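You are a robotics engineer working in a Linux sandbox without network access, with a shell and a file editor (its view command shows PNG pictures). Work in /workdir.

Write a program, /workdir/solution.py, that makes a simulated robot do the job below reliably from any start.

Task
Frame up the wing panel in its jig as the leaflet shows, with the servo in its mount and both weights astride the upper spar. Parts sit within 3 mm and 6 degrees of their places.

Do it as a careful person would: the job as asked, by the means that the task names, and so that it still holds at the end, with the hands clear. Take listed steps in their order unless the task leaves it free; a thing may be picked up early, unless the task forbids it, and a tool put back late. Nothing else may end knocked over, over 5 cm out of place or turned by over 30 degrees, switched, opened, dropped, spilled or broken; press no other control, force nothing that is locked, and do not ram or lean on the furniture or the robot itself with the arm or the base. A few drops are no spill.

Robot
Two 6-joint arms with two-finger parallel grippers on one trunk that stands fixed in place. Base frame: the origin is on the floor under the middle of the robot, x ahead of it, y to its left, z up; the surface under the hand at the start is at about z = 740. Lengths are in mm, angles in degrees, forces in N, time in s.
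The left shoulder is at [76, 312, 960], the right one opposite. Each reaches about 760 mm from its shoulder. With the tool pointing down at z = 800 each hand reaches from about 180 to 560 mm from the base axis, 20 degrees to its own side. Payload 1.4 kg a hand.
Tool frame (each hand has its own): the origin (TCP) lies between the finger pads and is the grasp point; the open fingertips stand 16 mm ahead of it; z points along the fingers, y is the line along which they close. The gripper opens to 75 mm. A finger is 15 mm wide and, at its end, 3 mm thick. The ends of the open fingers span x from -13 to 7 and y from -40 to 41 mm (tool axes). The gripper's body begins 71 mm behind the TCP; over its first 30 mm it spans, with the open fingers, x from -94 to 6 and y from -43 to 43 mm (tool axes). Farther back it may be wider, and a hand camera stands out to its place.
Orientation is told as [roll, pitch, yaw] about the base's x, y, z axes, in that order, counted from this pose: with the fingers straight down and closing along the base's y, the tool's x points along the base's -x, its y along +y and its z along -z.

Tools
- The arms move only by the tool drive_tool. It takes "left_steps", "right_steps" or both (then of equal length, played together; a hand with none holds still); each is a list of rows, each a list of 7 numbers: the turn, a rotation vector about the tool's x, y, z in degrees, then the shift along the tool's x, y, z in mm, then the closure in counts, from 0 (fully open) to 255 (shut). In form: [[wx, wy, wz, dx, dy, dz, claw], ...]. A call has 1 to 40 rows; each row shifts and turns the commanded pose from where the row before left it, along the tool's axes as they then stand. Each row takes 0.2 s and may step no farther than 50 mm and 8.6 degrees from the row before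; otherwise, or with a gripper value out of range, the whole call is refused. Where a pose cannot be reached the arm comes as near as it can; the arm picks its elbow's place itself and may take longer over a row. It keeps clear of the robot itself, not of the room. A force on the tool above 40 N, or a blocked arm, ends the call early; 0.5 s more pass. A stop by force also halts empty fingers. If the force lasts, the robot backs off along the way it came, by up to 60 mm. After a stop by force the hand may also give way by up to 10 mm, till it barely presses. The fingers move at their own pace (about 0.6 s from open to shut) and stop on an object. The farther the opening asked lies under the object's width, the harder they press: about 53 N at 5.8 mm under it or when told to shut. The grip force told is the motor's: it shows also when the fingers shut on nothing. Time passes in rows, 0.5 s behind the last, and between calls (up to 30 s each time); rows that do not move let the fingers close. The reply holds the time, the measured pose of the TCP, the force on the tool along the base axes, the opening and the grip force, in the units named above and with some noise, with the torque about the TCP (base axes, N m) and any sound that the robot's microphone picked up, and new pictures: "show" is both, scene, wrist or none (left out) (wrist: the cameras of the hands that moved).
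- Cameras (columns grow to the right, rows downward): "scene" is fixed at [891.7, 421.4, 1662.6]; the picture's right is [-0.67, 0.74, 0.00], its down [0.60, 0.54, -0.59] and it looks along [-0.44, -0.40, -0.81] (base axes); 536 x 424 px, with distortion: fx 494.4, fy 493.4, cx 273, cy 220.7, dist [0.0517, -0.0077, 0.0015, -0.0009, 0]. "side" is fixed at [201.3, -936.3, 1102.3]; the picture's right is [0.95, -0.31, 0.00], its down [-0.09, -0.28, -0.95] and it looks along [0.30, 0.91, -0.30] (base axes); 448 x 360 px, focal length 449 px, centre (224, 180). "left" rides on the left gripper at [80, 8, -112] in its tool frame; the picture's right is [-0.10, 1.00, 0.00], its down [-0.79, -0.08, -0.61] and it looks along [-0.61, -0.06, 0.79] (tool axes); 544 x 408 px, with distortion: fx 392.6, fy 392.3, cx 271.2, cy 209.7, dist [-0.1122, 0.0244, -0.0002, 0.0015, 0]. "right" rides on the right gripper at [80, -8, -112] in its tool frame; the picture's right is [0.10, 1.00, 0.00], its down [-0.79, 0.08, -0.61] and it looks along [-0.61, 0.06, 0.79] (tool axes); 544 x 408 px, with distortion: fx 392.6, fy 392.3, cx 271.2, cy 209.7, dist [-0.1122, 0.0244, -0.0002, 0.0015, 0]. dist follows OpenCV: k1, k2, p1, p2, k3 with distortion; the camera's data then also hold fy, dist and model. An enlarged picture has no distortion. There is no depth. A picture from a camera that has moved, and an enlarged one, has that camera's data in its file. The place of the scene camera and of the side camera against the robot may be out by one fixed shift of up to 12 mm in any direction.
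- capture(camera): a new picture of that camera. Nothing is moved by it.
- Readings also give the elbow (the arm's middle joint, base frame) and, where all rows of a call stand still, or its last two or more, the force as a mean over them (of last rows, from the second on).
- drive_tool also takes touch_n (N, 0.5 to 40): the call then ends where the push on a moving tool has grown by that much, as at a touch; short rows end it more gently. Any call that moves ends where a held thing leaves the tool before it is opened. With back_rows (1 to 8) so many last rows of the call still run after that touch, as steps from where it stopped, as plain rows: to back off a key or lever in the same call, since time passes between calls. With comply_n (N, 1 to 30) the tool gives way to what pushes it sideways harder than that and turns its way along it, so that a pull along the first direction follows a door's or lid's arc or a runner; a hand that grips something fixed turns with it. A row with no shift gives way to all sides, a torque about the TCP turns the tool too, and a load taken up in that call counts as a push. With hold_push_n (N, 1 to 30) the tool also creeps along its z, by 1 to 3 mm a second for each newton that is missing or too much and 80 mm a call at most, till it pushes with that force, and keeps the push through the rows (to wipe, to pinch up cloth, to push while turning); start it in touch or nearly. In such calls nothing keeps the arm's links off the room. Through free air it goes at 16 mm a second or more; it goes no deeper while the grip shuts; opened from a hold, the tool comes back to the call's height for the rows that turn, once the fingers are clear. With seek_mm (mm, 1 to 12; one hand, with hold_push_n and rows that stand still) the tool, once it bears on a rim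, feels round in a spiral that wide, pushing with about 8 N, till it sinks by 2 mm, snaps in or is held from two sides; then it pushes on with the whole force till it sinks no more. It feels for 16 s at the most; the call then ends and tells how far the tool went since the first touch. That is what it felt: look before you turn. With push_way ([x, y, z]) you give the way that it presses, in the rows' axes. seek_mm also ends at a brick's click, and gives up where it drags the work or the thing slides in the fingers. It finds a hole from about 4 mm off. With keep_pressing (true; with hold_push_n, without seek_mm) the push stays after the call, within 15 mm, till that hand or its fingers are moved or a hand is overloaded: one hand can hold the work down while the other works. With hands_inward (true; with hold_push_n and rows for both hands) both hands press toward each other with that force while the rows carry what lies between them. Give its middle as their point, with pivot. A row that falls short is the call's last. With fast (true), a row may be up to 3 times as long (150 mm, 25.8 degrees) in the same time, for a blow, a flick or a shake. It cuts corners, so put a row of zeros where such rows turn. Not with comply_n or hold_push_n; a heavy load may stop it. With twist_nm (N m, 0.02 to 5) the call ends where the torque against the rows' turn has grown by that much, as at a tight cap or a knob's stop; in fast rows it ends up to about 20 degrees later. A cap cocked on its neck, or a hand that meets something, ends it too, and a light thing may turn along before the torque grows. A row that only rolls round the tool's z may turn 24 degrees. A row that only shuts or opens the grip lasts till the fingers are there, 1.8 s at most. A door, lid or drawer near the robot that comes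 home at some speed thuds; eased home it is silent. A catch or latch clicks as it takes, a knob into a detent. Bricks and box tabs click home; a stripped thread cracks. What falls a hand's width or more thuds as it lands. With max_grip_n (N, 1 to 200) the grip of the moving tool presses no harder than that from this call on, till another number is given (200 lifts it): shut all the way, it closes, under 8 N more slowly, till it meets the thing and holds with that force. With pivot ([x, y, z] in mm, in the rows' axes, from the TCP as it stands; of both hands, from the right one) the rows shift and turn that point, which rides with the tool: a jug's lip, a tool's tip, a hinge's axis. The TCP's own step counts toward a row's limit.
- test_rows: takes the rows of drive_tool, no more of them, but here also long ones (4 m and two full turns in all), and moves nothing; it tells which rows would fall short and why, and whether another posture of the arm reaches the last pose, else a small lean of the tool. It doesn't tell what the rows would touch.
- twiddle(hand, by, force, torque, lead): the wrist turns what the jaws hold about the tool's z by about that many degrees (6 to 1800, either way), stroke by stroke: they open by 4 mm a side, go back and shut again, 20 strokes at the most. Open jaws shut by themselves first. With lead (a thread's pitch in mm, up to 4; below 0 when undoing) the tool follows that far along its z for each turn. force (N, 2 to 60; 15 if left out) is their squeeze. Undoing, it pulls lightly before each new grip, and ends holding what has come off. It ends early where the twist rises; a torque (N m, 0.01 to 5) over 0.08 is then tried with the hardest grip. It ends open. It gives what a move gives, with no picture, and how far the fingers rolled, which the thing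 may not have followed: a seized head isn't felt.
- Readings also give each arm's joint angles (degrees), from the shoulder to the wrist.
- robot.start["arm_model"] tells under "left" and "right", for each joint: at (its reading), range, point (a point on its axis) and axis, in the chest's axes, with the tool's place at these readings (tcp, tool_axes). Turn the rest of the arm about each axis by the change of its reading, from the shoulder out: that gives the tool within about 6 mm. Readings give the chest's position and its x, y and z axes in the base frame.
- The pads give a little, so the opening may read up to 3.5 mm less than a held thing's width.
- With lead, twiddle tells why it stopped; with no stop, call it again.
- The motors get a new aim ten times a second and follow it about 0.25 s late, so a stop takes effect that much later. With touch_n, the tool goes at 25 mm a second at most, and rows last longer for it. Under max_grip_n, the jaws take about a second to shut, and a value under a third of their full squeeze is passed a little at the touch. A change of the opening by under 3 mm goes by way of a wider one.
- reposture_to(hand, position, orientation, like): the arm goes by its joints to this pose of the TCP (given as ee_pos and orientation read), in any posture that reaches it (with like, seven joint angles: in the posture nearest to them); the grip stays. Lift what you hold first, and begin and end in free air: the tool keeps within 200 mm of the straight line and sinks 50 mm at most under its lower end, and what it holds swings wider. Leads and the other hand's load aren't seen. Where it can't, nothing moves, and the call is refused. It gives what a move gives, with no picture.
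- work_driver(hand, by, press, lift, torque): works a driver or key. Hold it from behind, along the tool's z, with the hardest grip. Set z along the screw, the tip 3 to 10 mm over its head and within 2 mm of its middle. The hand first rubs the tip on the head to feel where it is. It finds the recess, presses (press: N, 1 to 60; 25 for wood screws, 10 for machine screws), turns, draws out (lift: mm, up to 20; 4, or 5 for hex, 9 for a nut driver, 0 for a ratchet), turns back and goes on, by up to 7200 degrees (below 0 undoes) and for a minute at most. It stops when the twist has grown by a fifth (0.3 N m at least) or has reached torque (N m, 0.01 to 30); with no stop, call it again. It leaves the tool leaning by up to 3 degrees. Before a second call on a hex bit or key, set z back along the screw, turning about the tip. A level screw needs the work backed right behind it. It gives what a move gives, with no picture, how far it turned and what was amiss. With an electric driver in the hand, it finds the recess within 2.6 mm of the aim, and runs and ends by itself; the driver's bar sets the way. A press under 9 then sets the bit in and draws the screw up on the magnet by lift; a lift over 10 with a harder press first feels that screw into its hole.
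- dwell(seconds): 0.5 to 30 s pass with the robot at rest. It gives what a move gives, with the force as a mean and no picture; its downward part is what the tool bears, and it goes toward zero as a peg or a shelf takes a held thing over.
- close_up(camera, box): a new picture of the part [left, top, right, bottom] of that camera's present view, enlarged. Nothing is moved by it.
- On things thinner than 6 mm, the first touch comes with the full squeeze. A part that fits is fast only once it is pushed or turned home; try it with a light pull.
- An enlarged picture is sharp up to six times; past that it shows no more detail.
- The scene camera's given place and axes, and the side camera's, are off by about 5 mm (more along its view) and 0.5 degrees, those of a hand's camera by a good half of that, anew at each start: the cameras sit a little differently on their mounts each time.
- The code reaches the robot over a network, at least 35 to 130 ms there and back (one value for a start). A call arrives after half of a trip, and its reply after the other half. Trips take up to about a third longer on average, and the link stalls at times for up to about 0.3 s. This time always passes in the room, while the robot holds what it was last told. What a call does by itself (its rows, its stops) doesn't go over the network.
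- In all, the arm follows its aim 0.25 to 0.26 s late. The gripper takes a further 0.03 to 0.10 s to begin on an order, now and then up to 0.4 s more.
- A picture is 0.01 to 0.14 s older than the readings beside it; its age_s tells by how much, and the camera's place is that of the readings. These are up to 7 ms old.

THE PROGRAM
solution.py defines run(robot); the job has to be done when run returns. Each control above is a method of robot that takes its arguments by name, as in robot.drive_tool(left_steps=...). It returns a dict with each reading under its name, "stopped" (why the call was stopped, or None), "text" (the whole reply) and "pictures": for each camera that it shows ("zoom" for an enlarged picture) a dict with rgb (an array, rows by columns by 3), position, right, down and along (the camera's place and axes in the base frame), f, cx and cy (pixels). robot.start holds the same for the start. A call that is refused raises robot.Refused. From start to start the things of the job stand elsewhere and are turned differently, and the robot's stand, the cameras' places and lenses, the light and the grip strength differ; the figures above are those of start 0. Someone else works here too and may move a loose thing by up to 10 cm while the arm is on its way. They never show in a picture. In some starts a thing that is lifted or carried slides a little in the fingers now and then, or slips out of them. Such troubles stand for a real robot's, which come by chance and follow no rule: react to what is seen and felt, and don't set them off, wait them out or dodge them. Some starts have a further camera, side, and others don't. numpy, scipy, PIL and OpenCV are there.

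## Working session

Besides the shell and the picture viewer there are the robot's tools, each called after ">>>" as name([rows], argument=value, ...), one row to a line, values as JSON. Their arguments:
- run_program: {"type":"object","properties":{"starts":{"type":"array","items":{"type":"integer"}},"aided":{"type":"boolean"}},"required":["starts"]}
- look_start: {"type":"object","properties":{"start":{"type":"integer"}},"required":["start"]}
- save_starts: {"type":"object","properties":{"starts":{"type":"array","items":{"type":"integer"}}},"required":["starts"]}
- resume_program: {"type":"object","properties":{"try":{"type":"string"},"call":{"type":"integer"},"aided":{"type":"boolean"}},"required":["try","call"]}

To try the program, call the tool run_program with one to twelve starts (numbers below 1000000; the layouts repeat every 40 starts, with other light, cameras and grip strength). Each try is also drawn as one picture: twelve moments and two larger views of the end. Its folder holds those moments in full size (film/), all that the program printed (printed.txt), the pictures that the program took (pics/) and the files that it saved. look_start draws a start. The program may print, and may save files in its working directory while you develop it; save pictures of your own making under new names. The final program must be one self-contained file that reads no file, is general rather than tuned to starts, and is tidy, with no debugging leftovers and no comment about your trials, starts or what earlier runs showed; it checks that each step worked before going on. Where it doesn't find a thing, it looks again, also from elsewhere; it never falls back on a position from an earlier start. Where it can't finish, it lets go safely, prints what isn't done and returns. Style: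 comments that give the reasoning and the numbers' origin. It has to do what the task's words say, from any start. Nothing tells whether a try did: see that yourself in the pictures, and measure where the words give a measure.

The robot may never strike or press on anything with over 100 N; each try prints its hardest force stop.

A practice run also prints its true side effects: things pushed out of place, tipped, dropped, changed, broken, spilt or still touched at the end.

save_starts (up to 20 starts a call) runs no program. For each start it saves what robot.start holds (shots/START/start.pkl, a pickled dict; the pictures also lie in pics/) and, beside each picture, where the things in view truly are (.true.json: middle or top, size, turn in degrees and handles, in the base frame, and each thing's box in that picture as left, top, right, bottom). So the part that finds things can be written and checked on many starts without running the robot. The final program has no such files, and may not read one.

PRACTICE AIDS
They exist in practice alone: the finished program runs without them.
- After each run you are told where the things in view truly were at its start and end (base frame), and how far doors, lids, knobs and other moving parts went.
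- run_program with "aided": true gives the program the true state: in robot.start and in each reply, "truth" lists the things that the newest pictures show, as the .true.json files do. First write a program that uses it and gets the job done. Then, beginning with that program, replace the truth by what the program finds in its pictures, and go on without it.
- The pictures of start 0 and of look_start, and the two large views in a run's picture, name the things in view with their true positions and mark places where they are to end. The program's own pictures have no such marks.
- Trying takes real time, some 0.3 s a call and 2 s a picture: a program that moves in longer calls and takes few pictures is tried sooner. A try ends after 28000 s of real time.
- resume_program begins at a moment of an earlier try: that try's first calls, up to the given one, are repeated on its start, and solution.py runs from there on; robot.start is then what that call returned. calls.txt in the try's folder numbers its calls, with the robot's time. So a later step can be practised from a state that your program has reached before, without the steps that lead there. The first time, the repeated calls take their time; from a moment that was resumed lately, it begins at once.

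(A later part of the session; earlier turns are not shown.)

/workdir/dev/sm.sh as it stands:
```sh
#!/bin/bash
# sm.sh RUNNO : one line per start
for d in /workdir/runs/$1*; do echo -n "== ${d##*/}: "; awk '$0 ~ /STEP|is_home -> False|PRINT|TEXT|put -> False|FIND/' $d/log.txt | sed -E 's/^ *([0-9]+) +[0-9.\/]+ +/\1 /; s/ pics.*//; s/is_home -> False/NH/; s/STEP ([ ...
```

```bash
cd /workdir; dev/sm.sh 024; ls runs/024_start8 runs/024_start8/film
```

```text
== 024_start0: 21 S0;45 S1;83 S2;102 S3;118 S4;135 S5;170 S6;192 S7;209 S8;227 S9;243 S10;253 the fingers did not close on the leading edge;278 S11;303 S12;323 S13;346 S14;364 S15;364 FIND;385 FIND;387 FIND;392 FIND;394 no hand can grip the mount where it lies;395 NOT DONE;
== 024_start1: 21 S0;43 S1;62 S2;79 S3;95 S4;111 S5;146 S6;184 S7;203 S8;220 S9;236 S10;236 FIND;246 no hand can grip the leading edge where it lies;248 NOT DONE;
== 024_start12: 21 S0;41 S1;61 S2;79 S3;116 S4;116 FIND;141 no hand can grip the orange rib where it lies;142 NOT DONE;
== 024_start13: 21 S0;43 S1;81 S2;97 S3;116 S4;132 S5;175 S6;196 S7;212 S8;228 S9;244 S10;282 S11;282 FIND;326 the trailing edge is not where it was;327 FIND;357 the trailing edge is not seen in the fingers;361 the trailing edge is not seen in the fingers;365 the trailing edge is not seen in the fingers;369 the trailing edge is not seen in the fingers;373 the trailing edge is not seen in the fingers;377 the trailing edge is not seen in the fingers;381 the trailing edge is not seen in the fingers;382 the trailing edge would not go in;384 NOT DONE;
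== 024_start16: 21 S0;43 S1;63 S2;79 S3;95 S4;109 NH;115 S5;154 S6;173 S7;190 S8;203 NH;209 S9;223 NH;229 S10;272 S11;293 the right arm : the held thing left the tool;294 FIND;345 no hand can grip the trailing edge where it lies;346 NOT DONE;
== 024_start3: 21 S0;40 S1;60 S2;76 S3;98 S4;117 S5;130 NH;157 S6;194 S7;233 S8;248 NH;254 S9;270 S10;270 FIND;329 no hand can grip the leading edge where it lies;330 NOT DONE;
== 024_start8: 21 S0;43 S1;61 S2;77 S3;93 S4;109 S5;133 S6;152 S7;172 S8;188 S9;206 S10;248 S11;273 S12;292 S13;311 NH;319 S14;339 S15;339 FIND;347 FIND;360 FIND;364 FIND;380 NH;386 S16;421 NH;427 S17;448 S18;482 NH;510 The panel is framed up.;
runs/024_start8:
calls.txt
files.pkl
film
film.png
log.txt
pics
printed.txt
solution.py

runs/024_start8/film:
00_0s.png
01_43s.png
02_69s.png
03_115s.png
04_175s.png
05_226s.png
06_328s.png
07_414s.png
08_579s.png
09_815s.png
10_912s.png
11_1061s.png
```

View /workdir/runs/024_start8/film.png

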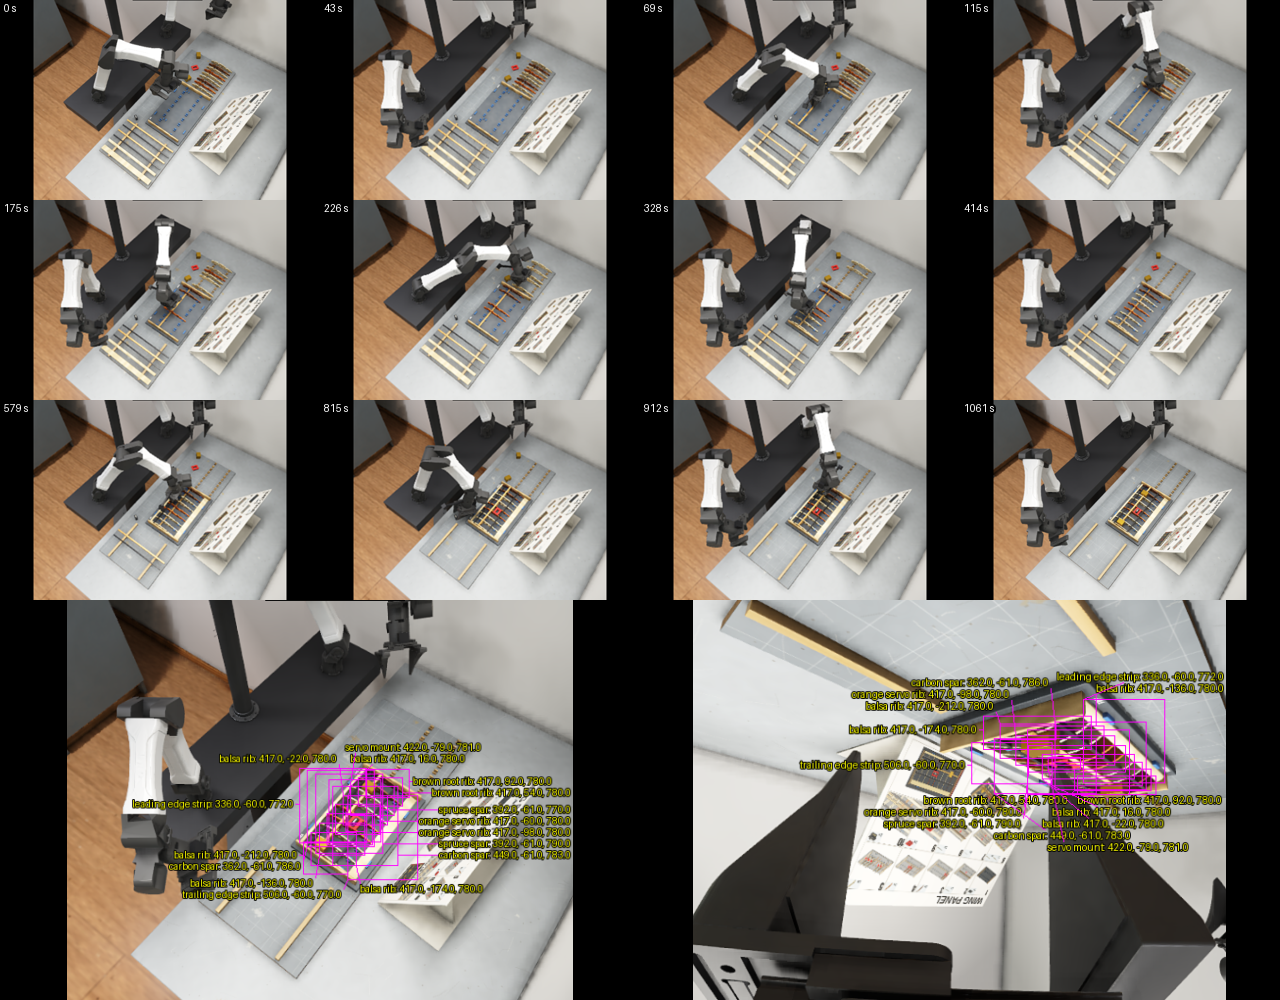

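```bash
cd /workdir; wc -l src/*; ls runs | tail -20; cat dev/lg.sh dev/sm.sh
```

```text
    8 src/00_head.py
   84 src/10_geometry.py
  370 src/20_vision.py
  113 src/30_models.py
  102 src/35_kinds.py
  139 src/40_chain.py
  207 src/50_arm.py
  267 src/60_cell.py
  199 src/65_finding.py
  133 src/70_planning.py
  120 src/80_handling.py
  106 src/90_job.py
 1848 total
022_start16
022_start2
022_start3
022_start8
023_start0
023_start1
023_start12
023_start13
023_start16
023_start3
023_start8
024_start0
024_start1
024_start12
024_start13
024_start16
024_start3
024_start8
fake0
fake1
#!/bin/bash
# lg.sh RUN FROM TO [grep pattern]
awk -v a=$2 -v b=$3 '$1>=a && $1<=b' /workdir/runs/$1/log.txt | grep -E "${4:-.}" | sed -E 's/^ *([0-9]+) +[0-9.\/]+ +/\1 /; s/ lead .*//; s/-0\.0/0/g; s/ +/ /g; s/\[ /[/g; s/ yaw / y/; s/ tilt / t/; s/tool \([^)]*\) (w [0-9.]+) (F \[[^]]*\]) held/\1 \2 held/; s/(look . jig [A-Za-z]+ [0-9.]+ [0-9]+ tipshift \[[^]]*\]).*/\1/; s/True/T/; s/ jig T//; s/tipshift //' | cut -c1-190
#!/bin/bash
# sm.sh RUNNO : one line per start
for d in /workdir/runs/$1*; do echo -n "== ${d##*/}: "; awk '$0 ~ /STEP|is_home -> False|PRINT|TEXT|put -> False|FIND/' $d/log.txt | sed -E 's/^ *([0-9]+) +[0-9.\/]+ +/\1 /; s/ pics.*//; s/is_home -> False/NH/; s/STEP ([0-9]+).*/S\1/; s/PRINT //; s/stopped short: stopped in row [0-9]+ \([a-z ]*\)//; s/; the commanded.*//; s/\(the readings.*//; s/Not done.*/NOT DONE/' | cut -c1-90 | tr '\n' ';' | sed -E 's/[0-9]+ S([0-9]+);/&/g'; echo; done
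```

```bash
cd /workdir; cat src/00_head* src/10_geometry* src/20_vision*
```

```text
"""Frames up a model wing panel in its jig, in the order of the leaflet."""
from functools import reduce

import cv2
import numpy as np
from scipy.spatial.transform import Rotation


# ======================================================================================
# Poses.  A pose is a 4x4 matrix in mm; a twist is (turn vector in rad, shift in mm).
# ======================================================================================

DEG = np.pi / 180
UP = np.array([0., 0., 1.])
TOOL_DOWN = np.diag([-1., 1., -1.])      # the tool's axes at orientation [0, 0, 0]


def pose(R=None, p=(0, 0, 0)):
    T = np.eye(4)
    if R is not None:
        T[:3, :3] = R
    T[:3, 3] = p
    return T


def at(x=0., y=0., z=0., roll=0., pitch=0., yaw=0.):
    return pose(Rotation.from_euler('xyz', [roll, pitch, yaw], degrees=True).as_matrix(), (x, y, z))


def inv(T):
    return pose(T[:3, :3].T, -T[:3, :3].T @ T[:3, 3])


def apply(T, points):
    return np.asarray(points, float) @ T[:3, :3].T + T[:3, 3]


def turn(vector):
    return cv2.Rodrigues(np.asarray(vector, float))[0]


def turn_vector(R):
    return Rotation.from_matrix(R).as_rotvec()


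def from_twist(t):
    return pose(turn(t[:3]), t[3:])


def to_twist(T):
    return np.r_[turn_vector(T[:3, :3]), T[:3, 3]]


def cross_matrix(v):
    return np.array([[0, -v[2], v[1]], [v[2], 0, -v[0]], [-v[1], v[0], 0]])


def adjoint(T):
    """Carries a twist from the frame T into the frame that T is given in."""
    A = np.zeros((6, 6))
    A[:3, :3] = A[3:, 3:] = T[:3, :3]
    A[3:, :3] = cross_matrix(T[:3, 3]) @ T[:3, :3]
    return A


def spread(degrees, mm):
    """Covariance of a twist from its standard deviations (one number, or one per axis)."""
    return np.diag(np.r_[np.ones(3) * degrees * DEG, np.ones(3) * mm] ** 2)


def carried(T, cov):
    A = adjoint(T)
    return A @ cov @ A.T


def shifted(T, by):
    return pose(T[:3, :3], T[:3, 3] + by)


def heading(T):
    return np.degrees(np.arctan2(T[1, 0], T[0, 0]))


def tilt(T):
    return np.degrees(np.arccos(np.clip(T[2, 2], -1, 1)))


def gap(A, B):
    """Distance (mm) and angle (degrees) between two poses."""
    t = to_twist(inv(A) @ B)
    return np.linalg.norm(t[3:]), np.degrees(np.linalg.norm(t[:3]))

# ======================================================================================
# Seeing.  Every thing is a polyhedron.  It is drawn at its expected pose, the picture is
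# searched across each drawn edge for a step of the expected colours, and the pose is
# moved until drawn and found edges agree.
# ======================================================================================

# Per paint: warmth = log(red / blue) and log brightness of a face turned upward.  Only
# their differences across an edge are used, so exposure and colour cast drop out.
PAINTS = dict(unknown=(0., 0.), plate=(-.15, -.45), mat=(-.05, -.1), blue=(-.9, -.45), spruce=(.6, .2),
              balsa=(.4, .35), brown=(.85, -.4), orange=(1.4, -.2), red=(1.2, -.45), brass=(1.2, .1),
              black=(0., -1.3), white=(0., .35), robot=(0., -1.4))
PAINT = {name: i for i, name in enumerate(PAINTS)}
PAINT_LOOK = np.array(list(PAINTS.values()))


class Solid:
    """Corners, faces (corner lists, anticlockwise from outside) and a paint for each face."""

    def __init__(self, corners, faces, paints):
        self.corners, self.faces, self.paints = np.array(corners, float), faces, np.array(paints)
        normals, edges, waiting = [], [], {}
        for i, face in enumerate(faces):
            p = self.corners[face]
            n = np.cross(p - p[0], np.roll(p, -1, 0) - p[0]).sum(0)
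            normals.append(n / max(np.linalg.norm(n), 1e-9))
            for a, b in zip(face, face[1:] + face[:1]):
                if (b, a) in waiting:
                    edges.append((a, b, i, waiting.pop((b, a))))
                else:
                    waiting[a, b] = i
        self.normals, self.edges = np.array(normals), np.array(edges)
        self.anchors = self.corners[[face[0] for face in faces]]
        longest = max(map(len, faces))
        self.padded = np.array([face + face[:1] * (longest - len(face)) for face in faces])

    def edge_points(self, spacing):
        return np.vstack([np.linspace(a, b, int(np.linalg.norm(b - a) / spacing) + 2)
                          for a, b in self.corners[self.edges[:, :2]]])


def prism(outline, axis, low, high, paint):
    """An outline in the two other axes (in x, y, z order), drawn out along the given axis."""
    outline = np.array(outline, float)
    x, y = outline.T
    if (x @ np.roll(y, -1) > y @ np.roll(x, -1)) == (axis == 1):
        outline = outline[::-1]
    n = len(outline)
    corners = np.vstack([np.insert(outline, axis, end, 1) for end in (low, high)])
    faces = [list(range(n))[::-1], list(range(n, 2 * n))]
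    faces += [[i, (i + 1) % n, (i + 1) % n + n, i + n] for i in range(n)]
    return Solid(corners, faces, [PAINT[paint]] * len(faces))


def loft(rings, paint):
    """A solid through a row of outlines that have the same number of corners."""
    n, corners = len(rings[0]), np.vstack(rings)
    faces = [list(range(n))[::-1], list(range(len(corners) - n, len(corners)))]
    faces += [[k + i, k + (i + 1) % n, k + (i + 1) % n + n, k + i + n]
              for k in range(0, len(corners) - n, n) for i in range(n)]
    solid = Solid(corners, faces, [PAINT[paint]] * len(faces))
    outward = solid.normals[0] @ (corners[0] - corners.mean(0)) > 0
    return solid if outward else Solid(corners, [face[::-1] for face in faces], solid.paints)


def box(x, y, z, paint):
    return prism([(x[0], y[0]), (x[1], y[0]), (x[1], y[1]), (x[0], y[1])], 2, *z, paint)


def union(solids):
    corners, faces, paints = [], [], []
    for s in solids:
        faces += [[i + len(corners) for i in face] for face in s.faces]
        corners += list(s.corners)
        paints += list(s.paints)
    return Solid(corners, faces, paints)


def moved(solid, T):
    return Solid(apply(T, solid.corners), solid.faces, solid.paints)


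class View:
    """An enlarged picture (those have no distortion) with its camera's data."""

    def __init__(self, picture):
        self.rgb = picture['rgb'].astype(np.float32)
        self.f, self.centre = picture['f'], np.array([picture['cx'], picture['cy']])
        self.height, self.width = self.rgb.shape[:2]
        axes = np.array([picture['right'], picture['down'], picture['along']]).T
        self.told = pose(Rotation.from_matrix(axes).as_matrix(), picture['position'])
        self.smooth = cv2.GaussianBlur(self.rgb, (0, 0), .7)

    def project(self, points):
        """Pixels of points in the camera's frame."""
        return points[..., :2] / np.maximum(points[..., 2:], 1e-3) * self.f + self.centre

    def rays(self, pixels):
        flat = (np.asarray(pixels, float) - self.centre) / self.f
        return np.concatenate([flat, np.ones_like(flat[..., :1])], -1)

    def hues(self):
        """log(red / green), log(blue / green) and brightness, with the grey surroundings made neutral."""
        rgb = self.smooth + 12
        hues = np.log(rgb[..., ::2] / rgb[..., 1:2])
        some, grey = hues[::4, ::4][rgb[::4, ::4, 1] > 70], np.zeros(2)
        for _ in range(4):
            weight = np.exp(-((some - grey) ** 2).sum(1) / .03)
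            grey = weight @ some / (weight.sum() + 1e-9)
        return hues[..., 0] - grey[0], hues[..., 1] - grey[1], self.smooth.mean(2)

    def colours(self, pixels):
        pixels = pixels.astype(np.float32)
        return cv2.remap(self.smooth, pixels[..., 0], pixels[..., 1], cv2.INTER_CUBIC,
                         borderMode=cv2.BORDER_REPLICATE)


def warmth_and_light(rgb):
    rgb = np.maximum(rgb, 0) + 12          # the offset keeps the grain of dark pixels out
    return np.stack([np.log(rgb[..., 0] / rgb[..., 2]), np.log(rgb.mean(-1))], -1)


def clip_near(p, near=15.):
    """The part of a polygon that lies in front of the camera."""
    kept = []
    for a, b in zip(p, np.roll(p, -1, 0)):
        if a[2] >= near:
            kept.append(a)
        if (a[2] >= near) != (b[2] >= near):
            kept.append(a + (b - a) * (near - a[2]) / (b[2] - a[2]))
    return np.array(kept)


class Drawing:
    """Depth-buffer drawing of (solid, pose in the camera's frame) pairs, over a backdrop if one is given."""

    def __init__(self, view, things, up, backdrop=None):
        shape, self.view, self.up = (view.height, view.width), view, up
        if backdrop is None:
            self.nearness, self.face = np.zeros(shape, np.float32), np.zeros(shape, np.int32)     # nearness: 1 / depth
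            looks, paints = [np.zeros((1, 2))], [[PAINT['unknown']]]
        else:
            self.nearness, self.face = backdrop.nearness.copy(), backdrop.face.copy()
            looks, paints = [backdrop.looks], [backdrop.paints]
        columns = ((np.arange(view.width) - view.centre[0]) / view.f).astype(np.float32)
        rows = ((np.arange(view.height) - view.centre[1]) / view.f).astype(np.float32)[:, None]
        first = self.first = len(looks[0])      # faces from this number on are not the backdrop's
        for solid, T in things:
            corners, normals = apply(T, solid.corners), solid.normals @ T[:3, :3].T
            offsets = (apply(T, solid.anchors) * normals).sum(1)
            pixels = view.project(corners)
            spans = pixels[solid.padded]
            in_view = (spans.max(1) > 0).all(1) & (spans.min(1) < shape[::-1]).all(1)
            for i in np.flatnonzero((offsets < -1e-3) & in_view):
                face = solid.faces[i]
                outline = pixels[face]
                if corners[face, 2].min() < 15:
                    cut = clip_near(corners[face])
                    if len(cut) < 3:
                        continue
                    outline = view.project(cut)
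                x0, y0 = np.maximum(outline.min(0), 0).astype(int)
                x1, y1 = np.minimum(outline.max(0) + 2, shape[::-1]).astype(int)
                if x1 <= x0 or y1 <= y0:
                    continue
                inside = np.zeros((y1 - y0, x1 - x0), np.uint8)
                cv2.fillPoly(inside, [np.round((outline - (x0, y0)) * 8).astype(np.int32)], 1, shift=3)
                a, b, c = normals[i] / offsets[i]
                nearness = np.minimum(a * columns[x0:x1] + (b * rows[y0:y1] + c),
                                      1 / max(corners[face, 2].min(), 15))
                front = (inside > 0) & (nearness > self.nearness[y0:y1, x0:x1])
                self.nearness[y0:y1, x0:x1][front] = nearness[front]
                self.face[y0:y1, x0:x1][front] = first + i
            look = PAINT_LOOK[solid.paints].copy()
            look[:, 1] -= .55 * (1 - np.maximum(normals @ up, 0))     # upright faces get less light
            looks.append(look)
            paints.append(solid.paints)
            first += len(look)
        self.looks, self.paints = np.concatenate(looks), np.concatenate(paints)
        self.paint = self.paints[self.face]


class Edges:
    """Points on a solid's visible edges, each with the colour steps found across it."""

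    CANDIDATES = 3

    def __init__(self, view, drawing, solid, T, reach, spacing=5, margin=5):
        self.view, self.T = view, T
        self.sample(view, drawing, solid, T, spacing, margin)
        if len(self.points):
            self.search(view, int(np.ceil(reach)))

    def sample(self, view, drawing, solid, T, spacing, margin):
        corners, normals = apply(T, solid.corners), solid.normals @ T[:3, :3].T
        facing = (apply(T, solid.anchors) * normals).sum(1) < 0
        e = solid.edges[facing[solid.edges[:, 2]] | facing[solid.edges[:, 3]]]
        a, b = corners[e[:, 0]], corners[e[:, 1]]
        depth = np.maximum((a[:, 2] + b[:, 2]) / 2, 60)
        length = np.minimum(np.linalg.norm(b - a, axis=1) * view.f / depth,
                            np.linalg.norm(view.project(b) - view.project(a), axis=1))
        count = np.where(length > 4, np.maximum(length // spacing, 1), 0).astype(int)
        which = np.repeat(np.arange(len(e)), count)
        share = (np.arange(len(which)) - np.repeat(np.cumsum(count) - count, count) + 1) / (count[which] + 1)
        points = a[which] + (b - a)[which] * share[:, None]
        pixels = view.project(points)
        along = view.project(points + (b - a)[which] * 1e-3) - pixels
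        along /= np.maximum(np.linalg.norm(along, axis=1, keepdims=True), 1e-12)
        across = along[:, ::-1] * (-1, 1)
        keep = (points[:, 2] > 20) & (pixels > 5).all(1) & (pixels < (view.width - 6, view.height - 6)).all(1)
        keep = np.flatnonzero(keep)
        sides = [tuple(np.round(pixels[keep] + across[keep] * s).astype(int).T[::-1]) for s in (-1.8, 0, 1.8)]
        in_front = 1 / np.maximum(drawing.nearness[sides[1]], 1e-9) > points[keep, 2] * (1 - 4 / view.f) - .5
        size = 2 * margin + 1
        by_robot = cv2.dilate((drawing.paint == PAINT['robot']).astype(np.uint8), np.ones((size, size)))
        step = drawing.looks[drawing.face[sides[2]]] - drawing.looks[drawing.face[sides[0]]]
        step /= (.25, .6)                  # how much each of the two varies within one paint
        good = in_front & (np.linalg.norm(step, axis=1) > .75) & (by_robot[sides[1]] == 0)
        keep = keep[good]
        own = [(drawing.face[side] >= drawing.first) * 1. for side in sides[::2]]
        self.step, self.edge, self.outward = step[good], which[keep], (own[0] - own[1])[good]
        self.points, self.pixels, self.across = points[keep], pixels[keep], across[keep]

    def search(self, view, reach):
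        offsets = np.arange(-reach - 3, reach + 4)
        line = self.pixels[:, None] + self.across[:, None] * offsets[:, None]
        sideways = self.across[:, None, ::-1] * (-1, 1)
        rgb = sum(view.colours(line + sideways * s) for s in (-1.2, 0, 1.2)) / 3
        look = warmth_and_light(rgb) / (.25, .6)
        found = look[:, 5:-1] - look[:, 1:-5]
        match = (found * self.step[:, None]).sum(2) / (self.step ** 2).sum(1)[:, None]
        slope = rgb[:, 3:-1] - rgb[:, 1:-3]
        strength = np.hypot(1.5 * (slope[..., 0] - slope[..., 2]), .7 * slope.mean(2))
        before, here, after = strength[:, :-2], strength[:, 1:-1], strength[:, 2:]
        inside = ((line[:, 3:-3] > 2) & (line[:, 3:-3] < (view.width - 3, view.height - 3))).all(2)
        score = ((here >= before) & (here > after) & inside) * np.clip((match - .15) / .4, 0, 1)
        score = score * np.clip(here / 14, 0, 1)
        peak = offsets[3:-3] + .5 * (before - after) / np.minimum(before - 2 * here + after, -1e-6)
        best = np.argsort(-score + 1e-3 * abs(offsets[3:-3]), 1)[:, :self.CANDIDATES]
        self.score = np.take_along_axis(score, best, 1)
        self.offset = np.where(self.score > 0, np.take_along_axis(peak, best, 1), 1e3)

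    def jacobian(self):
        """Pixels across each edge for a twist of the solid in its own frame."""
        p, n = self.points, self.across
        g = np.c_[n, -(n * p[:, :2]).sum(1) / p[:, 2]] * (self.view.f / p[:, 2:])
        return np.c_[np.cross(p, g), g] @ adjoint(self.T)

    def noise(self, found):
        """Covariance (pixels) of the found offsets.

        Errors along one edge go together, most of all where a corner is rounded between two faces.
        Bright faces bleed into dark ones, and the model may be a little too thick or thin: without
        these two, a thin part's width would pass for its distance.
        """
        edge, outward, darkward = self.edge[found], self.outward[found], np.sign(self.step[found, 1])
        per_mm = self.view.f / self.points[found, 2]
        along_edge = np.hypot(.2, np.where(outward == 0, .25, .06) * per_mm)
        return (.45 ** 2 * np.eye(len(edge)) + np.outer(along_edge, along_edge) * (edge == edge[:, None])
                + .25 ** 2 * np.outer(darkward, darkward) + .08 ** 2 * np.outer(outward * per_mm, outward * per_mm))

    def weigh(self, moves, blur):
        """For expected moves across the edges: each point's weight, found offset and likelihood."""
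        near = self.score * np.exp(-.5 * np.minimum(((self.offset - moves[..., None]) / blur) ** 2, 60))
        total = near.sum(-1)
        offset = (near * self.offset).sum(-1) / np.maximum(total, 1e-12)
        return total / (total + .15), offset, np.log1p(near.max(-1) / .15)


class Sighting:
    """A fitted pose, the covariance of its twist, and the share and count of edge points found."""

    def __init__(self, T, cov, share=0., count=0, information=None):
        self.T, self.cov, self.share, self.count = T, cov, share, count
        self.information = np.zeros((6, 6)) if information is None else information

    def good(self, share=.5, count=25):
        return self.share >= share and self.count >= count

    def merit(self):
        """Edge points found less those missed."""
        return self.count * (2 - 1 / max(self.share, .05))


def track(backdrop, solid, T, cov):
    """Fits the pose (in the camera's frame) of a solid expected at T with twist covariance cov.

    The backdrop is the drawing of all else that is in view.
    """
    view, expected, stiffness, reach = backdrop.view, T, np.linalg.inv(cov), None
    result = Sighting(T, cov)
    for stage in range(3):
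        drawing = Drawing(view, [(solid, T)], backdrop.up, backdrop)
        if reach is None:
            edges = Edges(view, drawing, solid, T, 0)
            if len(edges.points) < 8:
                return result
            J = edges.jacobian()
            reach = np.clip(2.8 * np.sqrt(np.percentile(((J @ cov) * J).sum(1), 90)), 4, 45)
        edges = Edges(view, drawing, solid, T, reach)
        if len(edges.points) < 8:
            return result
        J, prior = edges.jacobian(), to_twist(inv(T) @ expected)
        # While it searches, all the points together count as 60 independent ones at most.
        worth = min(.5, 60 / len(J))
        twists = np.zeros((1, 6))
        if reach > 5:                      # a wide search has false minima: start from many poses
            draws = np.random.default_rng(0).normal(size=(int(4 * reach), 6))
            twists = np.vstack([twists, draws @ np.linalg.cholesky(cov).T * (1.2 if stage == 0 else .1)])
        pairs = (J[:, :, None] * J[:, None]).reshape(-1, 36)
        for blur in np.geomspace(np.clip(reach / 4, 1.5, 7), .7, 9):
            weight, offset, fit = edges.weigh(twists @ J.T, blur)
            weight = weight * worth / (.6 * blur) ** 2
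            information = (weight @ pairs).reshape(-1, 6, 6)
            twists = np.linalg.solve(information + stiffness,
                                     ((weight * offset) @ J + stiffness @ prior)[..., None])[..., 0]
            if len(twists) > 8:
                merit = fit.sum(1) * worth - .5 * (((twists - prior) @ stiffness) * (twists - prior)).sum(1)
                twists = twists[np.argsort(-merit)[:max(8, int(.6 * len(twists)))]]
        weight, offset, fit = edges.weigh(twists @ J.T, 1.)
        merit = fit.sum(1) * worth - .5 * (((twists - prior) @ stiffness) * (twists - prior)).sum(1)
        best = np.argmax(merit)
        found = weight[best] > .5
        trust = np.linalg.solve(edges.noise(found), J[found]).T
        information = trust @ J[found]
        twist = np.linalg.solve(information + stiffness, trust @ offset[best, found] + stiffness @ prior)
        T, move = T @ from_twist(twist), abs(J @ twist).max()
        result = Sighting(T, np.linalg.inv(information + stiffness), found.mean(), found.sum(), information)
        result.edges, result.found = edges, found
        if move < 1.5:
            break
        reach = np.clip(move / 3, 4, 8)
    return result


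def blobs(mask, smallest):
    """The pixels (column, row) of each connected patch of a mask."""
    count, labels, stats, _ = cv2.connectedComponentsWithStats(mask.astype(np.uint8))
    return [np.argwhere(labels == i)[:, ::-1] for i in range(1, count) if stats[i, cv2.CC_STAT_AREA] >= smallest]


def match_spots(view, spots, points, T, cov):
    """Poses, best first, that lay a solid's points over spots in the picture: a coarse but wide search."""
    stiffness, blur = np.linalg.inv(cov), 7 * view.f / apply(T, points.mean(0))[2]     # 7 mm in pixels

    def pair(P, blur):
        misses = spots[:, None] - view.project(apply(P, points))
        nearest = (misses ** 2).sum(2).argmin(1)
        misses = misses[np.arange(len(spots)), nearest]
        return nearest, misses, np.exp(-.5 * (misses ** 2).sum(1) / blur ** 2)

    draws = np.random.default_rng(0).normal(size=(1500, 6)) @ np.linalg.cholesky(cov).T
    starts = sorted((T @ from_twist(t) for t in draws), key=lambda P: -pair(P, 1.5 * blur)[2].sum())
    found = []
    for P in starts[:60]:
        for width in blur * np.geomspace(1.5, .5, 7):
            nearest, misses, weight = pair(P, width)
            p = apply(P, points[nearest])
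            J = []
            for n in np.eye(2):
                g = np.c_[np.tile(n, (len(p), 1)), -(p[:, :2] @ n) / p[:, 2]] * (view.f / p[:, 2:])
                J.append(np.c_[np.cross(p, g), g] @ adjoint(P))
            J, weight, prior = np.vstack(J), np.tile(weight, 2) / width ** 2, to_twist(inv(P) @ T)
            P = P @ from_twist(np.linalg.solve((J.T * weight) @ J + stiffness,
                                               (J.T * weight) @ misses.T.ravel() + stiffness @ prior))
        found.append((pair(P, blur / 2)[2].sum() - .1 * prior @ stiffness @ prior, P))
    distinct = []
    for _, P in sorted(found, key=lambda item: -item[0]):
        if all(gap(P, other)[0] > 15 for other in distinct):
            distinct.append(P)
    return distinct[:3]
```

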